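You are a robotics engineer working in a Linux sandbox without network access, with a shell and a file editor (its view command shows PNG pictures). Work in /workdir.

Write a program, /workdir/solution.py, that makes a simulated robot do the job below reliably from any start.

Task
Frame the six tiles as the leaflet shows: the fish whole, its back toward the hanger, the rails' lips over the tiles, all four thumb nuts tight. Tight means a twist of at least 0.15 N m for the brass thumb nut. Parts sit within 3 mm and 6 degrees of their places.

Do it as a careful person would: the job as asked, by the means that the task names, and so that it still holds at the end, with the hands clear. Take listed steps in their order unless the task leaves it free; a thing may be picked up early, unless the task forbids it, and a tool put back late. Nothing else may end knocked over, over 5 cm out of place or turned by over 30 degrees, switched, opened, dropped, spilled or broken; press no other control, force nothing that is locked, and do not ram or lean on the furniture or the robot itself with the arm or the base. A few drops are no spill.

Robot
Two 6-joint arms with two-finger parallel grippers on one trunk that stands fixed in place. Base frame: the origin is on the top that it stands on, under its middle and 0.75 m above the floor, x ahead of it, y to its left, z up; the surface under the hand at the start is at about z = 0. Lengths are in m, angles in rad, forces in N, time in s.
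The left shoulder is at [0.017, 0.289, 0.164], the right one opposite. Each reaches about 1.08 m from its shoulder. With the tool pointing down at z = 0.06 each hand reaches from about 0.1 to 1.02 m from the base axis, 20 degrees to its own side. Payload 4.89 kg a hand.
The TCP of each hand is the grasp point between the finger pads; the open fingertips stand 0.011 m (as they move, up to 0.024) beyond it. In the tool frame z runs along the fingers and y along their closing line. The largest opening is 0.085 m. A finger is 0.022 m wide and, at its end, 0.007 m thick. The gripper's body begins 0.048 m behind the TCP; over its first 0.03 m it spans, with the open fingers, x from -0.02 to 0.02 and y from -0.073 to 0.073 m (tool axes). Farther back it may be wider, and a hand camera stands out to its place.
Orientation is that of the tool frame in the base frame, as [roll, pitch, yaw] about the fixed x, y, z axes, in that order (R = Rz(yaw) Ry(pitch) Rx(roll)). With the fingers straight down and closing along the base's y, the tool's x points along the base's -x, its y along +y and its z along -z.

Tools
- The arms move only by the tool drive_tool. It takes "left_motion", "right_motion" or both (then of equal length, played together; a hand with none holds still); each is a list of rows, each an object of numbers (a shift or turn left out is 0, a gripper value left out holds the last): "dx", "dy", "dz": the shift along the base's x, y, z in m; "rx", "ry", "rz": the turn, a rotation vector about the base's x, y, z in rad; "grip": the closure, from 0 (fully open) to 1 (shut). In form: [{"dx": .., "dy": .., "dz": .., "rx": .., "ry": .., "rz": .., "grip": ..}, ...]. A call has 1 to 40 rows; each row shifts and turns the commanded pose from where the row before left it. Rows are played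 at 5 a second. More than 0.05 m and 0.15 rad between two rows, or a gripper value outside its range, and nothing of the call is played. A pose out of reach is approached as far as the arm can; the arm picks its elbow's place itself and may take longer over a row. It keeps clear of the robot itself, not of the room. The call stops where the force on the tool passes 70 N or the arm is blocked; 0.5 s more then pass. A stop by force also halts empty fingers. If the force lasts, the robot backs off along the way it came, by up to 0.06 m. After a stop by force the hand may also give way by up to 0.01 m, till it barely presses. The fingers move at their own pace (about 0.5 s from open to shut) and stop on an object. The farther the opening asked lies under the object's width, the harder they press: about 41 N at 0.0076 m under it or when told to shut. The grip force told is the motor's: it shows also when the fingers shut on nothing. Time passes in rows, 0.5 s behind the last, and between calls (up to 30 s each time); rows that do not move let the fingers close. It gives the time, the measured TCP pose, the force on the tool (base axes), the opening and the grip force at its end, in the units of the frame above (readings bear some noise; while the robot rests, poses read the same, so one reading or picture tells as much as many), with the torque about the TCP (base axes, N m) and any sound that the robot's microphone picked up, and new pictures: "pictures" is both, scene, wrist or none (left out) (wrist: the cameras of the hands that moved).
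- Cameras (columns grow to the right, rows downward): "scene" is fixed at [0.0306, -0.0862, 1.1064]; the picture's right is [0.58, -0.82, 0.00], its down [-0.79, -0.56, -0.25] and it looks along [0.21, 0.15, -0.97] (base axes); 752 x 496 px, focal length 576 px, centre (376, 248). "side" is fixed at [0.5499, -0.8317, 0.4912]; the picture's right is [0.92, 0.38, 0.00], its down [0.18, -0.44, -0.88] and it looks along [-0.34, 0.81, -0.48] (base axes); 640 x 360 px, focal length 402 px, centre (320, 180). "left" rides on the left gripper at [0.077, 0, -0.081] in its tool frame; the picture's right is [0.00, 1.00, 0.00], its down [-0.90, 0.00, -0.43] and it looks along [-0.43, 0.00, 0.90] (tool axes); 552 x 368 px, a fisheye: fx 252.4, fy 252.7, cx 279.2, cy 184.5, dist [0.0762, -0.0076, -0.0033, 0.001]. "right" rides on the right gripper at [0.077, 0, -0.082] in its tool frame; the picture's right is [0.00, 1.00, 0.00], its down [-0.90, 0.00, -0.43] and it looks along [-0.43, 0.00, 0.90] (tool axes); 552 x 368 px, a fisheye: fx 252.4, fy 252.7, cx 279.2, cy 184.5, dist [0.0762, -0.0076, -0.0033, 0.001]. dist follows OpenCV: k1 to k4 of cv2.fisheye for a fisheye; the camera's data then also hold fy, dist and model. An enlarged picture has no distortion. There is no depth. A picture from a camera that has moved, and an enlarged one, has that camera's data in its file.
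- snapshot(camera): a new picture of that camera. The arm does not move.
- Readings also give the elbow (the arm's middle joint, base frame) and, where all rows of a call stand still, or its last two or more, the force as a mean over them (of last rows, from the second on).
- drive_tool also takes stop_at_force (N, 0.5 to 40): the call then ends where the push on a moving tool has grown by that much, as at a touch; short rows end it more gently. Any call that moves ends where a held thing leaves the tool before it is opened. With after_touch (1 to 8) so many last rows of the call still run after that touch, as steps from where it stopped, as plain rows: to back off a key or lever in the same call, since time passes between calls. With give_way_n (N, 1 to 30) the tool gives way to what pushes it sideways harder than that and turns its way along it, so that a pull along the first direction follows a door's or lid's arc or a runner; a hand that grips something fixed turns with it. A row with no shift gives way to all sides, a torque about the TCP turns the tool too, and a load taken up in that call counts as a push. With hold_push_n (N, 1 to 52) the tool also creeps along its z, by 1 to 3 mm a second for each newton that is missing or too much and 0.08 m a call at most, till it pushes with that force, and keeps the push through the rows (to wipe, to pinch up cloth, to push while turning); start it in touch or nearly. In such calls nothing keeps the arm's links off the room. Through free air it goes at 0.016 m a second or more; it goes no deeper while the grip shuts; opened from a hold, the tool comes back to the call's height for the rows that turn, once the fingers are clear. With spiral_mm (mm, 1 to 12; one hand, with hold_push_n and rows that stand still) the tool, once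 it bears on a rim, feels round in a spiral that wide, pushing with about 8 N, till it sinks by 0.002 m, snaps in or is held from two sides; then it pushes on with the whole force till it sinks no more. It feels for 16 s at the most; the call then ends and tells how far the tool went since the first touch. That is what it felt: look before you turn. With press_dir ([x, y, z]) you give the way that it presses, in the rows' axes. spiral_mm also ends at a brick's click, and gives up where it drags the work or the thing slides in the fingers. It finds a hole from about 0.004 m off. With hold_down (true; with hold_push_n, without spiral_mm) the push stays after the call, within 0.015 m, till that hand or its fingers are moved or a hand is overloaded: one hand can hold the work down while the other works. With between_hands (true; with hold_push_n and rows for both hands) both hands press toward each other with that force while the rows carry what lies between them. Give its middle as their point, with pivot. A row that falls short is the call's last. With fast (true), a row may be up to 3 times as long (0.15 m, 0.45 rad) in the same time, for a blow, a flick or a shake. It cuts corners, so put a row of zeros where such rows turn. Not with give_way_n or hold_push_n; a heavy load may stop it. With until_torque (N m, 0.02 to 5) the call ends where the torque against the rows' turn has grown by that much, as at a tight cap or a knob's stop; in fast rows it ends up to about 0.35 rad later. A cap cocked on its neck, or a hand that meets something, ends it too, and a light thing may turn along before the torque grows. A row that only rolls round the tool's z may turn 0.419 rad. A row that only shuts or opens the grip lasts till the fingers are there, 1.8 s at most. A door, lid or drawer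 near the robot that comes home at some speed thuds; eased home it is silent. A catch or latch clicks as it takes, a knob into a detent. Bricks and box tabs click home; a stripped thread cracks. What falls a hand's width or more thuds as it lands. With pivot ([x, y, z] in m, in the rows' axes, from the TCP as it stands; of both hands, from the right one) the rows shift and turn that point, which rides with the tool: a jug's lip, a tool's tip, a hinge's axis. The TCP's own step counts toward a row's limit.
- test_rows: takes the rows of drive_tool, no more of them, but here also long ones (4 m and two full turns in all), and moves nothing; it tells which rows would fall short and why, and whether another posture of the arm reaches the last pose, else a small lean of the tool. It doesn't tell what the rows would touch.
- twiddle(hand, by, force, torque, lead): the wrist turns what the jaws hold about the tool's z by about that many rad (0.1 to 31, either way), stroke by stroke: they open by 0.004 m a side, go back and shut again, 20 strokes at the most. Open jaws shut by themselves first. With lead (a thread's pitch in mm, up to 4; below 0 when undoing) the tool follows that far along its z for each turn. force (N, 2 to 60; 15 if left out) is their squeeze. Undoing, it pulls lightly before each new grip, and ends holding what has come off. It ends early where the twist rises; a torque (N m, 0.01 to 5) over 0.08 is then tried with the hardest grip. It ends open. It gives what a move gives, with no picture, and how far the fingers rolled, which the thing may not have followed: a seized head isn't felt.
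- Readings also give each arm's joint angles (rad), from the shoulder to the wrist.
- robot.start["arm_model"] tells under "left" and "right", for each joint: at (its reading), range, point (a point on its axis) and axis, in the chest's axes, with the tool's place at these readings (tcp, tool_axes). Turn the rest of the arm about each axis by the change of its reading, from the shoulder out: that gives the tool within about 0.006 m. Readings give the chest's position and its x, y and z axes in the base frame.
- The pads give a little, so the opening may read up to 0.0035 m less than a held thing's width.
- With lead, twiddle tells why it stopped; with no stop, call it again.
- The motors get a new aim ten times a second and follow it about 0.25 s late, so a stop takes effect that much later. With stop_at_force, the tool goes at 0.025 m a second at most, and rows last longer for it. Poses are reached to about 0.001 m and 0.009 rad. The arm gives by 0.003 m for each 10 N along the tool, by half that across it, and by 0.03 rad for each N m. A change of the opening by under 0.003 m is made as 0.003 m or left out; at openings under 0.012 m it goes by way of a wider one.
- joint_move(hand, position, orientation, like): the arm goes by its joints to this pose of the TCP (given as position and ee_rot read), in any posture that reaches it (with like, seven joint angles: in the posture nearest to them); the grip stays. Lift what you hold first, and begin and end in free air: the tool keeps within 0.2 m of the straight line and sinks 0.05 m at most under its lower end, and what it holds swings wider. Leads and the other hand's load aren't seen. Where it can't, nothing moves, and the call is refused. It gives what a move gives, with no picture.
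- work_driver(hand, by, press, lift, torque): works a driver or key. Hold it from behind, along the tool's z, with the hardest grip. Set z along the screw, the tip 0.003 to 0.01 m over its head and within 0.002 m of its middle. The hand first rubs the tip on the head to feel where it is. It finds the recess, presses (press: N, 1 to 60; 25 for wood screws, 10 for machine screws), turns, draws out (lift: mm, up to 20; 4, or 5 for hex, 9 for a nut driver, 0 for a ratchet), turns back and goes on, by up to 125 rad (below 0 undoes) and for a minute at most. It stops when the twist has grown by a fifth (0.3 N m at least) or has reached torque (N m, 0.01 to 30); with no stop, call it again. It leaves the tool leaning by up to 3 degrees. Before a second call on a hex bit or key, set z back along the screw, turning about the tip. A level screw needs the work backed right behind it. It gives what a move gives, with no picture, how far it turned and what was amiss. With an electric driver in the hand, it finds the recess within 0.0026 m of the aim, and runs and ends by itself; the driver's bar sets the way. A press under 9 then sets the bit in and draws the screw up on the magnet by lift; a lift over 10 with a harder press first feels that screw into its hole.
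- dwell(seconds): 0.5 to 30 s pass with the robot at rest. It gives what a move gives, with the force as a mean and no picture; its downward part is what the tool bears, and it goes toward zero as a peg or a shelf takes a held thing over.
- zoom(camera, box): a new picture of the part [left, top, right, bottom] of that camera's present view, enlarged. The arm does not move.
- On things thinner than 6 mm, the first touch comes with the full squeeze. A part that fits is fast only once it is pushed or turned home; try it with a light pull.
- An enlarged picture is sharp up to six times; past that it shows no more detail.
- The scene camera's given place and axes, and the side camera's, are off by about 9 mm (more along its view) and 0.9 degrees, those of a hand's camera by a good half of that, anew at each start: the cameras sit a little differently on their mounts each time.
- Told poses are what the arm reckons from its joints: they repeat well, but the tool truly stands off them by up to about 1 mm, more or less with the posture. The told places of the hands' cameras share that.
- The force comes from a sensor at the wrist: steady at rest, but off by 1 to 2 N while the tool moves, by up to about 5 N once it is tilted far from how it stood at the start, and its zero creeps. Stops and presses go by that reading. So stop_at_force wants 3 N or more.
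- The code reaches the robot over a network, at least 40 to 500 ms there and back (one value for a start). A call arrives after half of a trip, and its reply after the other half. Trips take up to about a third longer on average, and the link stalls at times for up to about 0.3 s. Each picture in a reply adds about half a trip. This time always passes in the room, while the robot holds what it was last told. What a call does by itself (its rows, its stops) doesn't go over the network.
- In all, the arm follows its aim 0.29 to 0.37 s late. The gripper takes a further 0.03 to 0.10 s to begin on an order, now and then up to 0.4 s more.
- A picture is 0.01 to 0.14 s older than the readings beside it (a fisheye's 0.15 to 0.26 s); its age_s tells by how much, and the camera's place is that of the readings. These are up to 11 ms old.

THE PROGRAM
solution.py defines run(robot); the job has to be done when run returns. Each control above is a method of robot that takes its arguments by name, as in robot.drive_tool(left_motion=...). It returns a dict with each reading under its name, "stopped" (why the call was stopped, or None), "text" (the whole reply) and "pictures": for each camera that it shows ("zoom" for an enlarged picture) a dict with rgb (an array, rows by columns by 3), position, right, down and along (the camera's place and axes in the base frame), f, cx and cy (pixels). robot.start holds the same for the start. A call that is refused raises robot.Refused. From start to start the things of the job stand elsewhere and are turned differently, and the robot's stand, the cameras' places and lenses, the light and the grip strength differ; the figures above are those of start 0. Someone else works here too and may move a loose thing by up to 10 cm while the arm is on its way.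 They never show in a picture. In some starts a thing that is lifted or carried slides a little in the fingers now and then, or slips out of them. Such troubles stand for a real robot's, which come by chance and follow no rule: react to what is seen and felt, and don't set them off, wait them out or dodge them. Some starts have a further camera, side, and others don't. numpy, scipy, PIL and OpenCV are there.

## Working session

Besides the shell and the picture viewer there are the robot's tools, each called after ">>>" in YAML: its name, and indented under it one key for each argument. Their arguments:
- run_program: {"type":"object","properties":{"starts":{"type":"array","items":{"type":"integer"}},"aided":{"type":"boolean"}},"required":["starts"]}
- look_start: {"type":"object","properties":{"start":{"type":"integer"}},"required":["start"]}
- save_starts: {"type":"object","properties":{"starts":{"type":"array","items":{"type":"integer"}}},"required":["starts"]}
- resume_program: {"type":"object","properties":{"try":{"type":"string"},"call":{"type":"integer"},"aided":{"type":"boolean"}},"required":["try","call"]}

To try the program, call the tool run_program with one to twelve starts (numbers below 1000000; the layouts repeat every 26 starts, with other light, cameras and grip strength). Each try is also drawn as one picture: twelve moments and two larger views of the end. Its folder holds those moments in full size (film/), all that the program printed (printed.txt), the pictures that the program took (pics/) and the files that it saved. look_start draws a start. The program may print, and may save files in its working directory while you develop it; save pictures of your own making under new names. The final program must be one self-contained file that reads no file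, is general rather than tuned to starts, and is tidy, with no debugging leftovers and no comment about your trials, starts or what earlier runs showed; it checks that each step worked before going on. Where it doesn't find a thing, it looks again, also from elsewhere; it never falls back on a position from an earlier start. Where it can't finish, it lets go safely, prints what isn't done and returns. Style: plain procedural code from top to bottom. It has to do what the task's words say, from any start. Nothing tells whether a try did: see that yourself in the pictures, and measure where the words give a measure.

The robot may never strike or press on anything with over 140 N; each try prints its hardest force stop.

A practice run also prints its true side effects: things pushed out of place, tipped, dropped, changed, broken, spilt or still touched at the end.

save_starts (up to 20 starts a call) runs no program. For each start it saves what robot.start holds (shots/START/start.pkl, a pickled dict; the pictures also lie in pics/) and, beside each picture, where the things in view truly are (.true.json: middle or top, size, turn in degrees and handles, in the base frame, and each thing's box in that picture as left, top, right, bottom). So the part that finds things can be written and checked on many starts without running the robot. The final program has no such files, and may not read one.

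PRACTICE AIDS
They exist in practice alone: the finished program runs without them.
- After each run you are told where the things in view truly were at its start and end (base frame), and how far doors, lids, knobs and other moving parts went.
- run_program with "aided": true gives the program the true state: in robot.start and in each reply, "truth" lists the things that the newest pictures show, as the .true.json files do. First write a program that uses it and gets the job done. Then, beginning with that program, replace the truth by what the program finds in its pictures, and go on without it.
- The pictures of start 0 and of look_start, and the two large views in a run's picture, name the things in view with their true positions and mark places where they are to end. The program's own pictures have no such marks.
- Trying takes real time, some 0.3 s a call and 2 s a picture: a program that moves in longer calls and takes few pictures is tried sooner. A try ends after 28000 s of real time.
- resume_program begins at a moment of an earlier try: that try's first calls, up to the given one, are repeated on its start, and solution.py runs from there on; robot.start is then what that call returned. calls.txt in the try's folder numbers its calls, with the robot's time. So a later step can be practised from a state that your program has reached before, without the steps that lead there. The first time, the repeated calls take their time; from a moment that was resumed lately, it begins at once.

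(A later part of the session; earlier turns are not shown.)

```bash
cd /workdir; ls; wc -l src/*; ls runs | tail -12; cat dev/brief.sh; cat dev/inject.py; cat tmp/inj.py
```

```text
__pycache__
dev
pics
runs
shots
solution.py
src
start0
tmp
   117 src/00_head.py
    44 src/10_geometry.py
    70 src/20_shapes.py
   214 src/30_fit.py
   211 src/35_find.py
   131 src/37_stray.py
   155 src/40_motion.py
   253 src/50_plan.py
   113 src/55_calibrate.py
    95 src/60_survey.py
   253 src/70_choose.py
   103 src/75_recover.py
   410 src/80_handle.py
   119 src/90_job.py
  2288 total
033_start10
033_start20
033_start21
033_start3
034_start21
035_start21
036_start27
036_start28
036_start30
036_start32
036_start34
036_start39
#!/bin/bash
# usage: brief.sh run [from-time]
awk -v t=${2:-0} '$1>=t' /workdir/runs/$1/log.txt | grep -vE "^ *[0-9]+ (board |load |close on|confirm|down |rail at|touch|stud fit|calibrated)" | cut -c1-${3:-170}
_follow=follow
INJ={'g':None}
def follow(hand,path,**o):
    if INJ['g'] is None: INJ['g']=np.random.default_rng(int(abs(cell['robot'].start['left_position'][0])*1e4)+SEED)
    g=INJ['g']
    if path is not None and 'pace' in o and CUR[0] in INJ_P and g.random()<INJ_P[CUR[0]]:
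        n=len(path) if g.random()<.35 else g.integers(1,len(path)+1)
        _follow(hand,path[:n],**o); w=gap_of(hand)
        set_gap(hand,w+.004); set_gap(hand,w+.012); note('INJECT',CUR[0],inv(cell['board'])@hand_pose(hand)); set_gap(hand,0)
        return False
    return _follow(hand,path,**o)
CUR=[None]
_carry_out=carry_out
def carry_out(plan):
    CUR[0]=plan['part']['kind'] if plan['slot'] else None
    return _carry_out(plan)
SEED=1; INJ_P={'tile':.35,'short rail':.4,'long rail':.4,'nut':.3}
```

```bash
cd /workdir; cat src/00_head.py src/10_geometry.py src/40_motion.py src/50_plan.py
```

```text
"""Frames six picture tiles on their backboard: tiles, short rails, long rails, then the thumb nuts."""

from functools import cache
from itertools import islice, product

import cv2
import numpy as np
from numpy.linalg import inv
from scipy import fft
from scipy.ndimage import gaussian_filter1d
from scipy.optimize import least_squares
from scipy.spatial.distance import cdist
from scipy.spatial.transform import Rotation

MM = 0.001
HANDS = ("left", "right")
STUDS = [(x * 87.1 * MM, y * 61.6 * MM) for x, y in ((1, 1), (-1, -1), (1, -1), (-1, 1))]
BOARD_TOP = 14 * MM
FRAME_TOP = 29 * MM
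PIXEL_CENTRE = 0.5
FISHEYE_RIM = 1.1
EDGE_NOISE = 0.5
REACHES = (1.5, 1.0, 0.6, 0.4)
WIDE_REACHES = (4.0, 2.5) + REACHES
SCENE_ERROR = 0.03
DRAWN_BACK = 0.38
FULL_GAP = 85.2 * MM
AIM_STEP = np.repeat([MM, np.radians(0.5)], 3)
SPOT_SCALE = np.repeat([1, 0.2], 3)
TOOL_TO_HAND = np.diag([-1.0, 1.0, -1.0])

ARM_BASE = {"left": np.array([0.06, 0.42]), "right": np.array([0.06, -0.42])}
INWARD = {"left": -1, "right": 1}
HAND_LENGTH = 0.242
WRIST_ASIDE = 0.134
WRIST_RANGE = 2.9
ARMS_APART = 0.025
AMPLE = 0.025
POLE = np.array([(0, 0, z, 0.053) for z in (0.0, 0.02, 0.04)] + [(0, 0, 0.075, 0.037)]
                + [(x, y, 0.0975, 0.015) for x in np.arange(-0.056, 0.065, 0.015) for y in (-0.015, 0, 0.015)]
                + [(0.015 - 0.24 * z, 0, z, 0.025) for z in np.arange(0.11, 0.8, 0.025)])
LEAFLET = (0.42, 0.145, 0.265)
WALL_BEHIND_LEAFLET = 0.19
OUTSKIRTS = [np.sort(np.array([(x, side * y, -1), (2, side * 2, z)]), axis=0)
             for x, y, z in ((0.5, 0.42, 0.08), (-0.2, 0.59, 0.1), (0.2, 0.6, 0.28), (-2, 0, 0.046)) for side in (-1, 1)]
TRAVEL_HEIGHTS = (0.085, 0.105, 0.125, 0.15)
CARRYING_PACE = 0.03
PARKING_HEIGHT = 0.33
TILE_PITCH = 51 * MM
TILE_PLACES = {"pink": (0, 1), "blue": (-1, 1), "yellow": (1, 1), "purple": (0, -1), "green": (-1, -1), "orange": (1, -1)}

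# For each kind: the grip's offset across the part, the width gripped, the fingertips' height and the hand's turns.
GRIPS = {"tile": (0, 48 * MM, 4.5 * MM, 4), "short rail": (2.1 * MM, 25.8 * MM, 10 * MM, 2),
         "long rail": (2.1 * MM, 25.8 * MM, 10 * MM, 2), "nut": (0, 24 * MM, 5 * MM, 18)}
HOVER = {"tile": 13 * MM, "short rail": 30 * MM, "long rail": 26 * MM, "nut": 28 * MM}
DITHERS = np.array([(0, 0), (1, 0), (-1, 0), (0, 1), (0, -1)]) * MM
RUBBING = [(r * np.cos(turn), r * np.sin(turn)) for r in (1.3 * MM, 2 * MM) for turn in np.arange(12) * np.pi / 6] + [(0, 0)]
SHUT_FINGERS = np.array([11, 9.8]) * MM
THREAD_PITCH = 1 * MM
LONGEST_RUN = 50
TIGHT = 0.17
AMPLY_TIGHT = 0.23
TIGHTENING_STEP = np.radians(4)
BOARD_SPREADS = [2 * MM, 2 * MM, MM, 0.003, 0.003, 0.02]
HANDIEST_PLACE = (0.3, 0)
TOW = 42 * MM
STAND_OFF = 9 * MM
OFF_THE_RIBS = 1.5 * MM
RIB_PLAY = 0.8 * MM
GRIP_PLAY = 10 * MM
LEANS = np.radians([0, 15, -15, 30, -30, 50, -45])
RAIL_SLIDES = np.array([0, -22, 22, -40, 40]) * MM
LAYING_TILTS = np.radians(list(product(range(-45, 56, 5), range(-55, 56, 5))))
STEEPEST_GRIP = 0.72
MEETING_PLACES = [(x, y) for x in (0.3, 0.24, 0.36) for y in (0, 0.08, -0.08, 0.16, -0.16, 0.24, -0.24)]
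WIDEST_MEETING = np.radians(130)
MEETING_RUN_UP = 0.1
STROKES = np.radians([140, 100, 70, 45])

# The leaflet's picture, in mm from its middle with the tiles pushed together, and its colours.
FISH_BACK = [(-62.7, 0), (-60, 5), (-56, 9.2), (-50, 13.5), (-43, 17), (-34, 20.2), (-24, 22.8), (-11, 23), (-2, 21.2),
             (15.2, 15.5), (32, 6.5), (41, 0)]
FISH_FINS = [[(-11.5, 23), (15.3, 39.2), (15.3, 10)], [(-7.3, -23), (10.7, -38.3), (12, -10)],
             [(35.5, 0), (64.5, 29.2), (57.3, 0), (64.5, -29.2)]]
FISH_SPOTS = [(-17.1, 11.8), (-3.2, 6.5), (10.8, 7.5), (27.5, 2.6), (-18.5, -5.7), (-6.1, -12.9), (7.6, -5.7), (20, -4.5)]
FISH_EYE = (-46, 6.3)
FISH_LINES = [[(-35.2, 18), (-31, 10), (-28.7, 3), (-28.7, -3), (-31, -10), (-35.2, -18)], [(-60, -4), (-51, -7.7)]]
WEEDS = [[(x + 2.2 * np.cos((y + 26.5) / 2.5), y) for y in range(-46, -23)] for x in (-63.1, -54, 36.7)]
BUBBLES = [((-53.8, 37.6), 3.7), ((-61.7, 25.3), 2.5)]
PAINTS = {"blue": (62, 108, 165), "pink": (212, 130, 152), "yellow": (205, 175, 52), "green": (78, 135, 66),
          "purple": (128, 90, 165), "orange": (212, 115, 46), "white": (220, 216, 198), "line": (55, 54, 50),
          "spot": (165, 110, 82)}
BENCH = np.array([(-0.07, -0.58), (0.62, 0.58)])
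GRAIN = 2 * MM
STEEPEST_SLANT = np.radians(52)

# For each kind: how well its outline has to match, and how like it the thing has to look.
CERTAINTY = {"tile": (0.55, 0.6), "long rail": (0.62, 0.35), "short rail": (0.62, 0.35), "nut": (0.7, 0.65)}
TINTS = {"tile": (0, 0, 0), "long rail": (-1, -2, 0), "short rail": (-1, -2, 0), "nut": (0, 4, -4)}
KIT = {"tile": 6, "long rail": 2, "short rail": 2, "nut": 4}

# Where the left hand stands to look over its half of the bench, as x, y and yaw; the right hand mirrors it.
LOOKOUTS = [(0.37, 0.11, 0), (0.38, 0.36, 0), (0.3, 0.38, np.pi), (0.13, 0.2, np.pi / 2), (0.19, 0.08, np.pi),
            (0.24, 0.24, 0), (0.45, 0.33, np.pi / 2), (0.22, 0.46, np.pi), (0.1, 0.14, -np.pi / 2)]
LOOKOUT_HEIGHT = 0.22
STRAY_REACH = 0.13
SHOVE = 25 * MM

# For each kind: the shift, height, tilt and turn within which a part that has fallen counts as lying in a slot.
SLOT_REACH = {"tile": (11 * MM, 3.5 * MM, 0.08, 0.25), "short rail": (3 * MM, 2.5 * MM, 0.06, 0.05),
              "long rail": (3 * MM, 2.5 * MM, 0.06, 0.05), "nut": (2 * MM, 7.5 * MM, 0.12, np.inf)}
MOST_ATTEMPTS = 30
MOST_SEARCHES = 2
OUTLOOKS = np.float32([(np.sqrt(1 - z * z) * np.cos(2.4 * n), np.sqrt(1 - z * z) * np.sin(2.4 * n), z)
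                       for n, z in enumerate(np.linspace(-0.99, 0.99, 100))])

cell = {}

# ---------------------------------------------------------------- poses

def pose_at(x=0.0, y=0.0, z=0.0, yaw=0.0):
    c, s = np.cos(yaw), np.sin(yaw)
    return np.array([[c, -s, 0, x], [s, c, 0, y], [0, 0, 1, z], [0, 0, 0, 1.0]])


def small_move(step):
    """The pose for a shift (three numbers) and a rotation vector (three more)."""
    pose = np.eye(4)
    pose[:3, :3] = cv2.Rodrigues(np.array(step[3:6], float))[0]
    pose[:3, 3] = step[:3]
    return pose


def moved(pose, points):
    return np.asarray(points, float) @ pose[:3, :3].T + pose[:3, 3]


def yaw_of(pose):
    return float(np.arctan2(pose[1, 0], pose[0, 0]))


def wrapped(angle):
    return (angle + np.pi) % (2 * np.pi) - np.pi


def levelled(pose, z):
    return pose_at(pose[0, 3], pose[1, 3], z, yaw_of(pose))


def apart(a, b):
    return float(np.linalg.norm(a[:2, 3] - b[:2, 3]))


def differ(a, b, shift, turn):
    return apart(a, b) > shift or abs(yaw_of(inv(a) @ b)) > turn


def from_box(points, box):
    """How far points lie outside a box, given by its low and high corner; below 0 inside it."""
    beyond = np.maximum(box[0] - points, points - box[1])
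    return np.linalg.norm(np.maximum(beyond, 0), axis=-1) + np.minimum(beyond.max(axis=-1), 0)

# ---------------------------------------------------------------- moving
# A hand's frame has z up the fingers, y along the closing line and the camera on its -x side.
# A spot is (x, y, z, yaw, lean, roll): the TCP, and the hand's turns about its z (as the wrist is wound), y and x.

def call(name, **arguments):
    reply = getattr(cell["robot"], name)(**arguments)
    cell["moving"] = name == "drive_tool"
    if "left_position" in reply:
        cell["reading"] = reply
    return reply


def hand_pose(hand):
    pose = np.eye(4)
    pose[:3, :3] = Rotation.from_euler("xyz", cell["reading"][hand + "_ee_rot"]).as_matrix() @ TOOL_TO_HAND
    pose[:3, 3] = cell["reading"][hand + "_position"]
    return pose


def spot_at(x=0.0, y=0.0, z=0.0, yaw=0.0, lean=0.0, roll=0.0):
    return np.array([x, y, z, yaw, lean, roll], float)


def pose_of(spot):
    return pose_at(*spot[:4]) @ small_move([0, 0, 0, 0, spot[4], 0]) @ small_move([0, 0, 0, spot[5], 0, 0])


def spot_for(pose, near_yaw):
    return spot_at(*pose[:3, 3], near_yaw + wrapped(yaw_of(pose) - near_yaw), -np.arcsin(pose[2, 0]), np.arctan2(*pose[2, 1:3]))


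def spot_of(hand):
    joints = cell["reading"][hand + "_joint angles"]
    return spot_for(hand_pose(hand), INWARD[hand] * (joints[0] - joints[6]))


def at_height(spot, z):
    """The spot drawn back or pushed on to this height: along the fingers, or more steeply if they lie very flat."""
    along = pose_of(spot)[:3, 2]
    return spot + spot_at(*along[:2] / max(along[2], 0.7), 1) * (z - spot[2])


def drawn_back(spot, distance):
    return spot + spot_at(*pose_of(spot)[:3, 2]) * distance


def gap_of(hand):
    return cell["reading"][hand + "_finger_gap"]


def closure(gap):
    return float(np.clip(1 - gap / FULL_GAP, 0, 1))


def on_grid(step):
    """The arm's aim moves in whole steps, so a move made of whole steps ends nearest to where it should."""
    return np.round(np.asarray(step) / AIM_STEP) * AIM_STEP


def turn_between(start, end):
    return Rotation.from_matrix(end[:3, :3] @ start[:3, :3].T).as_rotvec()


def row_of(shift, turn):
    return dict(zip(("dx", "dy", "dz", "rx", "ry", "rz"), map(float, [*shift, *turn])))


def rows_along(start, spots, pace=0.045, turn_pace=0.14):
    rows, here = [], np.array(start, float)
    for spot in spots:
        step = on_grid(spot - here)
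        count = int(np.ceil(max(np.linalg.norm(step[:3]) / pace, np.hypot(abs(step[3]) + abs(step[5]), step[4]) / turn_pace)))
        for _ in range(count):
            rows.append(row_of(step[:3] / count, turn_between(pose_of(here), pose_of(here + step / count))))
            here += step / count
    return rows


def play(hand, rows, **options):
    """Plays any number of rows. Gives the reason if they were stopped."""
    for first in range(0, len(rows), 40):
        reply = call("drive_tool", **{hand + "_motion": rows[first:first + 40]}, **options)
        if reply["stopped"]:
            return reply["stopped"]
    return None


def move(hand, *spots, gap=None, pace=0.045, **options):
    rows = rows_along(spot_of(hand), spots, pace) or [{}]
    if gap is not None:
        rows[0]["grip"] = closure(gap)
    return play(hand, rows, **options)


def set_gap(hand, gap):
    play(hand, [{"grip": closure(gap)}])


def settle(hand, spot):
    """Brings the hand as near to the spot as its steps allow."""
    for _ in range(3):
        miss = np.r_[spot[:3] - spot_of(hand)[:3], turn_between(hand_pose(hand), pose_of(spot))]
        if (np.abs(miss / AIM_STEP) < [0.6, 0.6, 0.8, 0.8, 0.8, 0.6]).all():
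            return
        miss = on_grid(miss)
        count = int(np.ceil(max(np.linalg.norm(miss[:3]) / 0.015, np.linalg.norm(miss[3:]) / 0.1)))
        if play(hand, [row_of(miss[:3] / count, miss[3:] / count)] * count):
            return


# ---------------------------------------------------------------- looking

def framing(camera, points):
    """The box around these points in the camera's present picture."""
    lens = dict(cell["lens"][camera])
    if camera in HANDS:
        lens["pose"] = hand_pose(camera) @ cell["mount"][camera]
    lens["pose"] = lens["pose"] @ cell["correction"][camera]
    uv = project(lens, points)
    size = np.array(lens["rgb"].shape[1::-1])
    low = np.clip(uv.min(axis=0) - 4, 0, size - 30)
    high = np.clip(uv.max(axis=0) + 4, low + 30, size)
    return [int(n) for n in (*low, *high)]


def view_from(camera, picture, load):
    if camera not in HANDS:
        return make_view(picture, cell["correction"][camera])
    hand = camera_pose(picture) @ inv(cell["mount"][camera])
    blockers = [(hand, gripper_shape(gap_of(camera)))] + ([(hand @ load[1], load[0])] if load else [])
    view = make_view(picture, cell["correction"][camera], blockers)
    view["hand"] = hand
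    return view


def look(camera, points=None, load=None):
    """A new view, once the arms are at rest: enlarged on these points, or else the whole picture."""
    if cell["moving"]:
        call("dwell", seconds=0.5)
    if points is None:
        return view_from(camera, call("snapshot", camera=camera)["pictures"][camera], load)
    return view_from(camera, call("zoom", camera=camera, box=framing(camera, points))["pictures"]["zoom"], load)


def begin(robot):
    cell.clear()
    cell.update(robot=robot, reading=robot.start, lens={}, mount={}, correction={}, hands=[], parts=[], board=None,
                leaflet=None, moving=False, failures=[], steps=leaflet_steps(), mislaid=None, mishap=False,
                attempts=0, searches=0)
    for camera, picture in robot.start["pictures"].items():
        cell["lens"][camera] = make_view(picture, np.eye(4))
        cell["correction"][camera] = np.eye(4)
    for hand in HANDS:
        cell["mount"][hand] = inv(hand_pose(hand)) @ cell["lens"][hand]["pose"]

# ---------------------------------------------------------------- keeping clear
# Arms, pole and loads are stood in for by balls: rows of (x, y, z, radius). A load is a shape and its pose in the hand.

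def other(hand):
    return HANDS[1 - HANDS.index(hand)]


def chain(a, b, radius, count):
    """Balls along the line from a to b, which may hold many lines."""
    centres = a[..., None, :] + np.linspace(0, 1, count)[:, None] * (b - a)[..., None, :]
    return np.concatenate([centres, np.full((*centres.shape[:-1], 1), radius)], axis=-1)


def up_the_hand(yaw, lean, roll):
    level = np.exp(1j * yaw) * (np.sin(lean) * np.cos(roll) - 1j * np.sin(roll))
    return np.stack([level.real, level.imag, np.cos(lean) * np.cos(roll)], axis=-1)


def polar_of(hand, spots):
    """Spots as (the arm's heading, the wrist's distance from the arm's base, its height, its winding, lean, roll)."""
    yaw, lean, roll = np.moveaxis(spots[..., 3:], -1, 0)
    wrist = spots[..., :3] + HAND_LENGTH * up_the_hand(yaw, lean, roll)
    offset = wrist[..., :2] - ARM_BASE[hand]
    distance = np.maximum(np.linalg.norm(offset, axis=-1), WRIST_ASIDE + MM)
    heading = wrapped(np.arctan2(offset[..., 1], offset[..., 0]) - INWARD[hand] * np.arcsin(WRIST_ASIDE / distance))
    return np.stack([heading, distance, wrist[..., 2], yaw - heading, lean, roll], axis=-1)


def spots_from_polar(hand, polar):
    heading, distance, z, winding, lean, roll = np.moveaxis(np.asarray(polar, float), -1, 0)
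    bearing = heading + INWARD[hand] * np.arcsin(WRIST_ASIDE / distance)
    x, y = ARM_BASE[hand]
    wrist = np.stack([x + distance * np.cos(bearing), y + distance * np.sin(bearing), z], axis=-1)
    tcp = wrist - HAND_LENGTH * up_the_hand(winding + heading, lean, roll)
    return np.concatenate([tcp, np.stack([winding + heading, lean, roll], axis=-1)], axis=-1)


def arm_balls(hand, spots):
    """For each spot the balls of the arm's trunk end (base to elbow) and wrist end, and whether all are in reach."""
    heading, distance, z, winding, lean, roll = polar_of(hand, spots).T
    ahead = np.stack([np.cos(heading), np.sin(heading), 0 * z], axis=1)
    aside = INWARD[hand] * np.stack([-np.sin(heading), np.cos(heading), 0 * z], axis=1)
    up = np.array([0, 0, 1.0])
    tip = np.arctan2(*up_the_hand(winding, lean, roll).T[::2])
    link = np.cos(tip)[:, None] * ahead - np.sin(tip)[:, None] * up
    out, rise = np.sqrt(distance ** 2 - WRIST_ASIDE ** 2) - 0.1 * np.cos(tip), z + 0.1 * np.sin(tip) - 0.164
    span = np.hypot(out, rise)
    slope = np.arctan2(out, rise) - np.arccos(np.clip((0.425 ** 2 + span ** 2 - 0.392 ** 2) / (0.85 * span), -1, 1))
    hub = np.array([*ARM_BASE[hand], 0.164]) + 0 * ahead
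    elbow = hub + 0.425 * (np.sin(slope)[:, None] * ahead + np.cos(slope)[:, None] * up)
    wrist = hub + out[:, None] * ahead + rise[:, None] * up
    trunk_end = [chain(hub - 0.15 * up, hub - 0.13 * up, 0.074, 2), chain(hub - 0.09 * up, hub + 0.015 * up, 0.062, 4),
                 chain(hub + 0.05 * aside, hub + 0.165 * aside, 0.065, 4),
                 chain(hub + 0.138 * aside, elbow + 0.138 * aside, 0.055, 11),
                 chain(elbow + 0.01 * aside, elbow + 0.15 * aside, 0.06, 4)]
    wrist_end = [chain(elbow + 0.007 * aside, wrist + 0.007 * aside, 0.043, 12),
                 chain(wrist - 0.015 * aside, wrist + WRIST_ASIDE * aside, 0.043, 5),
                 chain(wrist + WRIST_ASIDE * aside - 0.025 * link, wrist + WRIST_ASIDE * aside + 0.1 * link, 0.043, 5)]
    reached = (abs(heading) < 2.9) & (abs(winding) < WRIST_RANGE) & (span > 0.16) & (span < 0.795) & (distance > 0.22)
    return np.concatenate(trunk_end, axis=1), np.concatenate(wrist_end, axis=1), bool(reached.all())


def hand_balls(spots, gap, load=None):
    """For each spot the balls of the gripper, its camera and the load."""
    half, tip = gap / MM / 2, -fingertip_drop(gap) / MM
    balls = [(0, 0, z, 42) for z in (90, 120, 150, 180, 210, 240, 270)]
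    balls += [(-80, 0, 97, 22), (-84, 0, 117, 22), (-55, 0, 120, 14), (49, 0, 85, 19), (49, 0, 115, 19)]
    for side in (-1, 1):
        balls += [(x, side * (half + 3.5), tip + 3.5, 3.5) for x in (-8, 0, 8)]
        balls += [(x, side * (half + 5), tip + 12, 5.5) for x in (-6, 6)]
        balls += [(x, side * (half + 8), tip + 23, 8.5) for x in (-4, 4)]
        balls += [(0, side * (half + 9), tip + 36, 14), (0, side * (half * 0.8 + 22), 32, 18),
                  (0, side * (half * 0.3 + 42), 60, 21)]
    balls = np.array(balls, float) * MM
    if load is not None:
        (left, front, _), (right, back, top) = load[0]["outline"]
        radius, middle = 1.2 * top / 2 + 2 * MM, top / 2
        lines = [chain(np.array([left + middle, y, middle]), np.array([right - middle, y, middle]), radius,
                       1 + int((right - left) / 0.022)) for y in (front + middle, back - middle)]
        balls = np.vstack([balls] + [np.c_[moved(load[1], line[:, :3]), line[:, 3]] for line in lines])
    centres = spots[:, None, :3] + balls[:, :3] @ Rotation.from_euler("ZYX", spots[:, 3:]).inv().as_matrix()
    return np.concatenate([centres, np.broadcast_to(balls[:, 3:], (*centres.shape[:2], 1))], axis=-1)


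@cache
def whole_arm(hand, *spot):
    spots = np.array([spot])
    return np.concatenate([*arm_balls(hand, spots)[:2], hand_balls(spots, FULL_GAP)], axis=1)[0]


def between(balls, others):
    """The least gap between two sets of balls."""
    balls = balls.reshape(-1, 4)
    return float((cdist(balls[:, :3], others[:, :3]) - balls[:, 3:] - others[:, 3]).min())


def from_other_arm(hand, balls, idle):
    """The gap to the other arm at its idle spot, or else parked where it leaves most room; ample gaps count alike."""
    gap = -1.0
    for spot in parking_spots(other(hand)) if idle is None else [idle]:
        gap = max(gap, between(balls, whole_arm(other(hand), *spot)) - ARMS_APART)
        if gap > AMPLE:
            return AMPLE
    return gap


def from_things(balls, things):
    """The least gap between balls and things, given as (pose, shape) pairs."""
    balls = balls.reshape(-1, 4)
    return min([1.0] + [float((from_box(moved(inv(pose), balls[:, :3]), box) - balls[:, 3]).min())
                        for pose, shape in things for box in shape["bulk"]])


def from_leaflet(balls):
    """The least gap to the leaflet's stand, a wedge under the sloping sheet, and to the wall behind it."""
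    if cell["leaflet"] is None:
        return 1.0
    balls = balls.reshape(-1, 4)
    x, y, z = moved(inv(cell["leaflet"]), balls[:, :3]).T
    width, depth, height = LEAFLET
    beyond = np.stack([np.abs(x) - width / 2, (z * depth - y * height) / np.hypot(depth, height)])
    beyond[1] = np.maximum(beyond[1], z - height)
    wedge = np.linalg.norm(np.maximum(beyond, 0), axis=0) + np.minimum(beyond.max(axis=0), 0)
    wall = cell["leaflet"][0, 3] + WALL_BEHIND_LEAFLET - balls[:, 0]
    return float((np.minimum(wedge, wall) - balls[:, 3]).min())


def from_outskirts(balls):
    """The least gap to the space just over the bench, and over its far corners and ends, where other things stand."""
    return float(min((from_box(balls[..., :3], box) - balls[..., 3]).min() for box in OUTSKIRTS))


def clearance(hand, spots, gap, load=None, idle=None, travelling=False):
    """How far the arm keeps from the room, itself and the other arm; below 0 if it can't."""
    spots = np.atleast_2d(spots)
    trunk_end, wrist_end, reached = arm_balls(hand, spots)
    if not reached:
        return -1.0
    gripper = hand_balls(spots, gap, load)
    arm = np.concatenate([trunk_end, wrist_end, gripper], axis=1)
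    own = np.linalg.norm(gripper[:, :, None, :3] - trunk_end[:, None, :, :3], axis=-1)
    return float(min((own - gripper[:, :, None, 3] - trunk_end[:, None, :, 3]).min(), between(arm, POLE),
                     from_leaflet(arm), from_outskirts(wrist_end), from_outskirts(gripper) + 0.015 if travelling else 1.0,
                     from_other_arm(hand, arm, idle)))


def aloft(spot, gap, load=None):
    """The spot drawn back to the lowest height at which the hand may travel there."""
    for z in TRAVEL_HEIGHTS:
        raised = at_height(spot, max(z, spot[2]))
        if from_outskirts(hand_balls(raised[None], gap, load)) > 0:
            break
    return raised


def leg(hand, start, end, swung):
    """Closely spaced spots from start to end, in a straight line or swung round the arm's base."""
    a, b = (polar_of(hand, start), polar_of(hand, end)) if swung else (start, end)
    length = np.linalg.norm((b - a)[:3] * ([max(a[1], b[1]), 1, 1] if swung else 1))
    count = int(np.ceil(max(length / 0.04, np.abs(end - start)[3:].sum() / 0.125, 1)))
    line = a + np.linspace(0, 1, count + 1)[1:, None] * (b - a)
    return spots_from_polar(hand, line) if swung else line


def find_path(hand, start, goal, gap, load=None, idle=None):
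    """Spots that lead from start to goal with room to spare, or None. A cramped start is left the roomiest way."""
    def room(spots):
        return clearance(hand, spots, gap, load, idle, travelling=True)

    if room(goal) < 0:
        return None
    generator = np.random.default_rng(0)
    routes = [[goal]] + [[via, goal] for via in parking_spots(hand)[:3] if load is None]
    routes += [[np.array([*goal[:2], start[2], *goal[3:]]), goal], [np.array([*start[:2], goal[2], *start[3:]]), goal]]
    for _ in range(120):
        vias = []
        for share in np.sort(generator.uniform(-0.2, 1.2, generator.integers(1, 3))):
            via = start + np.clip(share + [0, 0, 0, *generator.normal(0, 0.5, 3)], 0, 1) * (goal - start)
            via[:2] += generator.normal(0, 0.1, 2)
            via[2] = generator.choice([via[2], via[2] + 0.04, max(start[2], goal[2]), via[2] + 0.12 * (load is None)])
            vias.append(via)
        routes.append(vias + [goal])
    routes.sort(key=lambda route: np.linalg.norm(np.diff([start, *route], axis=0) * SPOT_SCALE * [1, 1, 2, 1, 1, 1], axis=1).sum())
    least = min(room(start), room(goal))
    for need in (min(0.02, least - 0.002), min(0.006, least - 0.003)):
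        for route, swung in product(routes, (False, True)):
            path = np.vstack([leg(hand, a, b, swung) for a, b in zip([start, *route], route)])
            if path[:, 2].min() < min(start[2], goal[2]) - 0.003:
                continue
            if room(path[::-4]) >= need and room(path) >= need and room(path[min(2, len(path) - 1):]) >= 0:
                return path
    return None


def path_to(hand, goal, gap, load, idle):
    """A clear path from where the hand is, which first lifts it to the travel height, or None."""
    widest = max(gap, gap_of(hand))
    lifted = aloft(spot_of(hand), widest, load)
    path = find_path(hand, lifted, goal, widest, load, idle)
    return None if path is None else [lifted, *path]


def follow(hand, path, **options):
    """Takes the hand along a path, and tells whether it got to the end."""
    if path is None or move(hand, *path, **options):
        return False
    if 0.003 < np.abs((spot_of(hand) - path[-1]) * SPOT_SCALE).max() < 0.04:
        move(hand, path[-1])
    return bool(np.abs((spot_of(hand) - path[-1]) * SPOT_SCALE).max() < 0.004)


@cache
def parking_spots(hand):
    """Spots where an idle arm may wait, turned outward by these angles, the handiest first."""
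    return [spots_from_polar(hand, [-INWARD[hand] * np.radians(angle), distance, PARKING_HEIGHT + HAND_LENGTH, 0, 0, 0])
            for angle, distance in ((65, 0.36), (100, 0.36), (30, 0.33), (130, 0.33), (160, 0.3), (-30, 0.3))]


def park(hand, spot):
    if np.allclose(spot_of(hand), spot, atol=0.01):
        return True
    return follow(hand, path_to(hand, spot, 0, None, spot_of(other(hand))))


def idle_places(hand, spots, gap, load=None):
    """Where the other arm may wait while this one is at these spots: its present spot first, if that will do."""
    places = [spot_of(other(hand))] + parking_spots(other(hand))
    rooms = [clearance(hand, spots, gap, load, place) for place in places]
    return [places[number] for number in np.argsort(-np.round(rooms, 3), kind="stable") if rooms[number] > 0.001]


def travel(hand, goal, gap, load=None, later=()):
    """Takes the hand to the goal, and tells whether it got there. An empty hand takes on the gap on its way.

    The other arm is first moved to where it leaves room, for the spots that come later as well if it can.
    """
    places = idle_places(hand, np.array([goal, *later]), gap, load) or idle_places(hand, goal[None], gap, load)
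    for place in places[:3]:
        path = path_to(hand, goal, gap, load, place)
        if path is None:
            continue
        if park(other(hand), place):
            return follow(hand, path, pace=CARRYING_PACE) if load else follow(hand, path, gap=gap)
        if load is None and park(hand, parking_spots(hand)[0]) and park(other(hand), place):
            return follow(hand, path_to(hand, goal, gap, None, place), gap=gap)
    return False


def windings(hand, pose):
    """The spots for this pose of the hand, one for each way the wrist can be wound."""
    spots = [spot_for(pose, yaw_of(pose) + turns * 2 * np.pi) for turns in (-1, 0, 1)]
    return [spot for spot in spots if abs(polar_of(hand, spot)[3]) < WRIST_RANGE]
```

```bash
cd /workdir; cat src/20_shapes.py src/30_fit.py
```

```text
# ---------------------------------------------------------------- shapes
# A shape has its origin under its middle. Lines, ribs and rings are its edges, boxes and posts hide what lies
# behind them, and its bulk is what the fingers keep off.

def shape_of(outline, boxes=(), posts=(), rings=(), lines=(), ribs=(), bulk=None):
    """A shape from measures in mm. The edges of its boxes count among its lines, but for the seams between them."""
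    lines = [np.array(line, float) for line in lines]
    for low, high in boxes:
        corners = [np.where(pick, high, low) for pick in np.ndindex(2, 2, 2)]
        edges = [np.array([corners[i], corners[i | bit]]) for i in range(8) for bit in (1, 2, 4) if not i & bit]
        lines += [edge for edge in edges if sum(from_box(edge.mean(axis=0), box) < 0.01 for box in boxes) == 1]
    return {"outline": np.array(outline) * MM, "boxes": [np.array(box) * MM for box in boxes],
            "posts": [np.array(post) * MM for post in posts], "lines": [line * MM for line in lines],
            "rings": [(*np.array(ring[:4]) * MM, ring[4]) for ring in rings],
            "ribs": [np.array(rib) * MM for rib in ribs], "bulk": np.array(bulk or [outline]) * MM}


def rail_shape(hole, lip, lap_bottom, lap_top):
    """A rail along x, its lip toward +y, with a half lap and a hole at either end."""
    end, body = hole + 10.8, hole - 11.4
    return shape_of([(-end, -11, 0), (end, 15, 15)],
                    boxes=[[(-body, -10.8, 0), (body, 10.8, 15)], [(-lip, 10.8, 11), (lip, 15, 15)],
                           [(body, -10.8, lap_bottom), (end, 10.8, lap_top)],
                           [(-end, -10.8, lap_bottom), (-body, 10.8, lap_top)]],
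                    rings=[(side * hole, 0, z, 3.6, 24) for side in (-1, 1) for z in (lap_bottom, lap_top)])


def board_shape():
    corners = [(97.8, 72.4, 14), (-97.8, 72.4, 14), (-97.8, -72.4, 14), (97.8, -72.4, 14)]
    studs = [(x / MM, y / MM) for x, y in STUDS]
    return shape_of([(-98, -72.5, 0), (98, 72.5, 37)],
                    lines=[(corners[i - 1], corners[i]) for i in range(4)],
                    ribs=[[(-70, 0, 16.2), (70, 0, 16.2)]] + [[(x, -45, 16.2), (x, 45, 16.2)] for x in (-25.5, 25.5)],
                    posts=[(x, y, 2.85, 14, 35.5) for x, y in studs],
                    rings=[(x, y, 37.1, 1.9, 10) for x, y in studs],
                    bulk=[[(-98, -72.5, 0), (98, 72.5, 14)], [(-15, 72.5, 0), (15, 94.5, 10)]]
                    + [[(x - 3, y - 3, 0), (x + 3, y + 3, 37)] for x, y in studs])


def fingertip_drop(gap):
    """How far the fingertips stand under the TCP at this opening."""
    return float(np.interp(gap / MM, [0, 24.5, 34.3, 48.5, 64.3, 85], [23.8, 23.6, 22.8, 21.1, 17.8, 11])) * MM


def gripper_shape(gap):
    """What of a gripper may hide things, in the hand's frame: z up, y along the closing line, the camera at -x."""
    half, tip = gap / MM / 2, -fingertip_drop(gap) / MM
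    finger = [[(-11.7, half - 0.7, tip - 0.7), (11.7, half + 8.5, tip + 38)],
              [(-10, half, tip + 12), (10, half + 17, tip + 38)],
              [(-20, 7, tip + 36), (20, half + 45, 60)]]
    other = [[(low[0], -high[1], low[2]), (high[0], -low[1], high[2])] for low, high in finger]
    return shape_of([(-20, -73, tip), (20, 73, 140)], boxes=finger + other + [[(-30, -45, 46), (30, 45, 140)]])


def outline_corners(shape, pose, margin=0.0):
    low, high = shape["outline"] + [[-margin, -margin, 0], [margin, margin, 0]]
    return moved(pose, [np.where(pick, high, low) for pick in np.ndindex(2, 2, 2)])


SHAPES = {
    "board": board_shape(),
    "stud": shape_of([(-3, -3, 0), (3, 3, 8.1)], posts=[(0, 0, 2.85, 0.5, 6.5)], rings=[(0, 0, 8.1, 1.9, 20)]),
    "tile": shape_of([(-24, -24, 0), (24, 24, 10)], boxes=[[(-23.9, -23.9, 0), (23.9, 23.9, 10)]]),
    "short rail": rail_shape(61.6, 45.8, 0, 7.5),
    "long rail": rail_shape(87.1, 75.1, 7.5, 15),
    "nut": shape_of([(-12, -12, 0), (12, 12, 14)], posts=[(0, 0, 11.9, 5, 13.5), (0, 0, 7.6, 0.5, 5)],
                    rings=[(0, 0, 14, 3.28, 48), (0, 0, 14, 11.3, 44), (0, 0, 4.4, 11.6, 44), (0, 0, 0, 7.6, 20),
                           (0, 0, 0, 3.28, 48)]),
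}

# ---------------------------------------------------------------- pictures

def camera_pose(picture):
    pose = np.eye(4)
    axes = np.stack([picture["right"], picture["down"], picture["along"]], axis=1)
    pose[:3, :3] = Rotation.from_matrix(axes).as_matrix()
    pose[:3, 3] = picture["position"]
    return pose


def make_view(picture, correction, blockers=()):
    """A picture with its corrected camera pose and the (pose, shape) pairs that may hide things in it."""
    return {"rgb": picture["rgb"], "pose": camera_pose(picture) @ correction, "dist": picture.get("dist"),
            "f": np.array([picture["f"], picture.get("fy", picture["f"])]),
            "centre": np.array([picture["cx"], picture["cy"]]) - PIXEL_CENTRE, "blockers": list(blockers),
            "log": np.log(picture["rgb"].astype(np.float32) + 25.0)}


def pixels(view, points):
    """Where points, given in the camera's frame, show in the picture."""
    flat, depth = points[..., :2], points[..., 2]
    if view["dist"] is None:
        return view["centre"] + view["f"] * flat / np.maximum(depth, 1e-3)[..., None]
    radius = np.maximum(np.linalg.norm(flat, axis=-1), 1e-9)
    angle = np.minimum(np.arctan2(radius, depth), 1.5)
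    bent = angle * np.polyval([*view["dist"][::-1], 1.0], angle ** 2)
    return view["centre"] + view["f"] * flat * (bent / radius)[..., None]


def project(view, points):
    return pixels(view, moved(inv(view["pose"]), points))


def in_picture(view, uv, border=3):
    height, width = view["rgb"].shape[:2]
    inside = ((uv >= border) & (uv < [width - 1 - border, height - 1 - border])).all(axis=-1)
    if view["dist"] is not None:
        inside &= np.linalg.norm((uv - view["centre"]) / view["f"], axis=-1) < FISHEYE_RIM
    return inside


def sample(image, uv):
    uv = np.asarray(uv, np.float32)
    return cv2.remap(image, uv[..., 0], uv[..., 1], cv2.INTER_LINEAR, borderMode=cv2.BORDER_REPLICATE)


def hidden(points, eye, solids):
    """Which points the solids hide from the eye; all in the base frame."""
    result = np.zeros(len(points), bool)
    for pose, shape in solids:
        start = moved(inv(pose), points)
        ray = moved(inv(pose), eye) - start
        ray[np.abs(ray) < 1e-9] = 1e-9
        length = np.linalg.norm(ray, axis=1)
        for low, high in shape["boxes"]:
            a, b = (low - start) / ray, (high - start) / ray
            enter, leave = np.minimum(a, b).max(axis=1), np.maximum(a, b).min(axis=1)
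            result |= (np.minimum(leave, 1) - np.maximum(enter, 0)) * length > 0.3 * MM
        for x, y, radius, bottom, top in shape["posts"]:
            offset = start[:, :2] - (x, y)
            square = (ray[:, :2] ** 2).sum(axis=1)
            middle = -(offset * ray[:, :2]).sum(axis=1) / square
            half = np.sqrt(np.maximum(middle ** 2 - ((offset ** 2).sum(axis=1) - (0.97 * radius) ** 2) / square, 0))
            a, b = (bottom - start[:, 2]) / ray[:, 2], (top - start[:, 2]) / ray[:, 2]
            enter = np.maximum(np.maximum(middle - half, np.minimum(a, b)), 0)
            leave = np.minimum(np.minimum(middle + half, np.maximum(a, b)), 1)
            result |= (leave - enter) * length > 0.3 * MM
    return result


def seen(view, points, solids=()):
    return (in_picture(view, project(view, points))
            & ~hidden(points, view["pose"][:3, 3], view["blockers"] + list(solids)))


# ---------------------------------------------------------------- fitting a shape's edges to pictures

def points_along(lines, rings, thinning=1):
    """Points on rings and on lines, given as (start, end, spacing, whether a rib); their directions; which are ribs."""
    points, directions, ribs = [], [], []
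    for a, b, spacing, rib in lines:
        length = np.linalg.norm(b - a)
        count = max(2 // thinning, 1, int(length / spacing))
        points.append(a + np.outer((np.arange(count) + 0.5) / count, b - a))
        directions.append(np.tile((b - a) / length, (count, 1)))
        ribs.append(np.full(count, rib))
    for x, y, z, radius, count in rings:
        angle = np.linspace(0, 2 * np.pi, count // thinning, endpoint=False)
        points.append(np.stack([x + radius * np.cos(angle), y + radius * np.sin(angle), z + 0 * angle], axis=1))
        directions.append(np.stack([-np.sin(angle), np.cos(angle), 0 * angle], axis=1))
        ribs.append(np.zeros(len(angle), bool))
    return np.vstack(points), np.vstack(directions), np.concatenate(ribs)


def edge_samples(view, shape, pose):
    """Points on the shape's visible edges, the edges' directions and which of them are thin ribs."""
    eye = moved(inv(pose), view["pose"][:3, 3])
    lines = [(a, b, 3 * MM, False) for a, b in shape["lines"]] + [(a, b, 3 * MM, True) for a, b in shape["ribs"]]
    for x, y, radius, bottom, top in shape["posts"]:
        away = np.hypot(eye[0] - x, eye[1] - y)
        for side in (-1, 1) if away > 0.02 else ():
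            angle = np.arctan2(eye[1] - y, eye[0] - x) + side * np.arccos(radius / away)
            foot = [x + radius * np.cos(angle), y + radius * np.sin(angle)]
            lines.append((np.array([*foot, bottom]), np.array([*foot, top]), 1.2 * MM, False))
    points, directions, ribs = points_along(lines, shape["rings"])
    keep = seen(view, moved(pose, points), [(pose, shape)])
    return points[keep], directions[keep], ribs[keep]


def edge_profiles(view, to_camera, points, directions, ribs, reach):
    """The edge strength along each sample's normal, up to reach (m) to either side."""
    in_camera = moved(to_camera, points)
    uv = pixels(view, in_camera)
    along = pixels(view, moved(to_camera, points + 0.1 * MM * directions)) - uv
    along /= np.maximum(np.linalg.norm(along, axis=1, keepdims=True), 1e-9)
    normal = along[:, ::-1] * [-1, 1]
    scale = view["f"][0] / np.linalg.norm(in_camera, axis=1) * MM
    unit = max(1.0, 0.15 * np.median(scale))
    half = int(np.ceil(2 * reach / MM * np.median(scale) / unit)) + 10
    offsets = np.arange(-half, half + 1) * unit / 2
    spots = uv[:, None] + offsets[None, :, None] * normal[:, None]
    colours = np.mean([sample(view["log"], spots + t * unit * along[:, None]) for t in (-2, -1, 0, 1, 2)], axis=0)
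    strength = np.linalg.norm(gaussian_filter1d(colours, 1.6, axis=1, order=1), axis=2) * 2
    if ribs.any():
        width = max(2.0, 1.8 * np.median(scale) / unit)
        grey = colours[ribs, :, 2] - colours[ribs, :, 0]
        strength[ribs] = np.maximum(-gaussian_filter1d(grey, width, axis=1, order=2), 0) * width ** 2
    return {"uv": uv, "normal": normal, "scale": scale, "offsets": offsets, "strength": strength, "unit": unit}


def nearest_edges(profiles, reach):
    """For each sample the offset (pixels) of the best edge near it, and that edge's strength."""
    strength, offsets = profiles["strength"], profiles["offsets"]
    before, middle, after = strength[:, :-2], strength[:, 1:-1], strength[:, 2:]
    spread = np.maximum(reach / MM * profiles["scale"], 1.2)[:, None]
    peaks = np.where((middle >= before) & (middle > after), middle, 0)
    best = (np.sqrt(peaks) * np.exp(-(offsets[1:-1] / spread) ** 2)).argmax(axis=1)
    row = np.arange(len(best))
    bend = np.minimum(before[row, best] - 2 * middle[row, best] + after[row, best], -1e-9)
    shift = np.clip(0.5 * (before[row, best] - after[row, best]) / bend, -0.5, 0.5)
    return offsets[best + 1] + shift * (offsets[1] - offsets[0]), peaks[row, best]


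def fit_edges(views, shape, place, spreads, reaches=REACHES):
    """Finds the numbers x for which place(x, view), the shape's pose, lays its edges on those in the views.

    Spreads tell how far each number is expected to lie from zero. Gives x and the share of edges that were met:
    of those along the shape or those across it, whichever is less, and the stricter the smaller the last reach is.
    """
    spreads = np.asarray(spreads, float)
    x = np.zeros(len(spreads))
    share = 0.0
    for reach in reaches:
        slopes, misses, trusts, tolerances, ways = [], [], [], [], []
        for view in views:
            points, directions, ribs = edge_samples(view, shape, place(x, view))
            if len(points) < 8:
                continue
            from_base = inv(view["pose"])
            profiles = edge_profiles(view, from_base @ place(x, view), points, directions, ribs, 2 * reach * MM)
            offset, strength = nearest_edges(profiles, reach * MM)
            shifted = [pixels(view, moved(from_base @ place(x + step, view), points)) for step in 1e-5 * np.eye(len(x))]
            slope = ((np.array(shifted) - profiles["uv"]) * profiles["normal"]).sum(axis=2).T / 1e-5
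            slopes.append(slope / profiles["scale"][:, None])
            misses.append(offset / profiles["scale"])
            trusts.append(np.clip((strength - 0.012) / 0.03, 0, 1))
            tolerances.append(np.maximum(0.75 * reach, 0.8 / profiles["scale"]))
            ways.append(directions[:, :2] ** 2 + directions[:, 2:] ** 2)
        if not slopes:
            return x, 0.0
        slope, miss, trust, tolerance, way = (np.concatenate(a) for a in (slopes, misses, trusts, tolerances, ways))
        step = np.zeros(len(x))
        for _ in range(6):
            weight = trust / (1 + ((miss - slope @ step) / (0.4 * max(reach, 0.5))) ** 2) ** 2 / EDGE_NOISE ** 2
            normal = slope.T @ (slope * weight[:, None]) + np.diag(spreads ** -2)
            step = np.linalg.solve(normal, slope.T @ (weight * miss) - x / spreads ** 2)
        x = x + step
        met = (np.abs(miss - slope @ step) < tolerance) * np.minimum(2 * trust, 1)
        share = float(((met @ way + 8 * met.mean()) / (way.sum(axis=0) + 8)).min())
    return x, share


def search_edges(views, shape, pose, reach, turn):
    """The pose, up to reach (m) and turn (rad) from the given one, at which the shape's edges meet most contrast."""
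    size = max(np.abs(np.array(shape["outline"])).max(), 0.01)
    grid = reach / 7
    shifts = np.linspace(-reach, reach, 15)
    turns = np.linspace(-turn, turn, 2 * min(int(np.ceil(turn * size / grid)), 6) + 1)
    steps = np.stack(np.meshgrid(shifts, shifts, turns), axis=-1).reshape(-1, 3)
    score = np.zeros(len(steps))
    for view in views:
        points, directions, ribs = edge_samples(view, shape, pose)
        if len(points) < 8:
            continue
        to_camera = inv(view["pose"]) @ pose
        profiles = edge_profiles(view, to_camera, points, directions, ribs, 1.5 * reach + turn * size)
        spacing = profiles["unit"] / 2
        blur = max(0.4 * grid / MM * np.median(profiles["scale"]) / spacing, 0.5)
        strength = gaussian_filter1d(np.minimum(profiles["strength"], 0.1), blur, axis=1)
        shifted = [pixels(view, moved(to_camera @ pose_at(a, b, 0, c), points)) for a, b, c in 1e-5 * np.eye(3)]
        slope = ((np.array(shifted) - profiles["uv"]) * profiles["normal"]).sum(axis=2) / 1e-5
        index = np.rint((steps @ slope - profiles["offsets"][0]) / spacing).astype(int)
        score += strength[np.arange(len(points)), np.clip(index, 0, strength.shape[1] - 1)].sum(axis=1)
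    x, y, yaw = steps[np.argmax(score - 1e-3 * np.linalg.norm(steps, axis=1))]
    return pose @ pose_at(x, y, 0, yaw)


def fit_pose(views, shape, pose, spreads, reach=0.0, turn=0.0, reaches=REACHES):
    """Refines a pose in all six ways, after a search along the shape's own plane if reach is given."""
    if reach:
        pose = search_edges(views, shape, pose, reach, turn)
    x, share = fit_edges(views, shape, lambda x, view: pose @ small_move(x), spreads, reaches)
    return pose @ small_move(x), share
```

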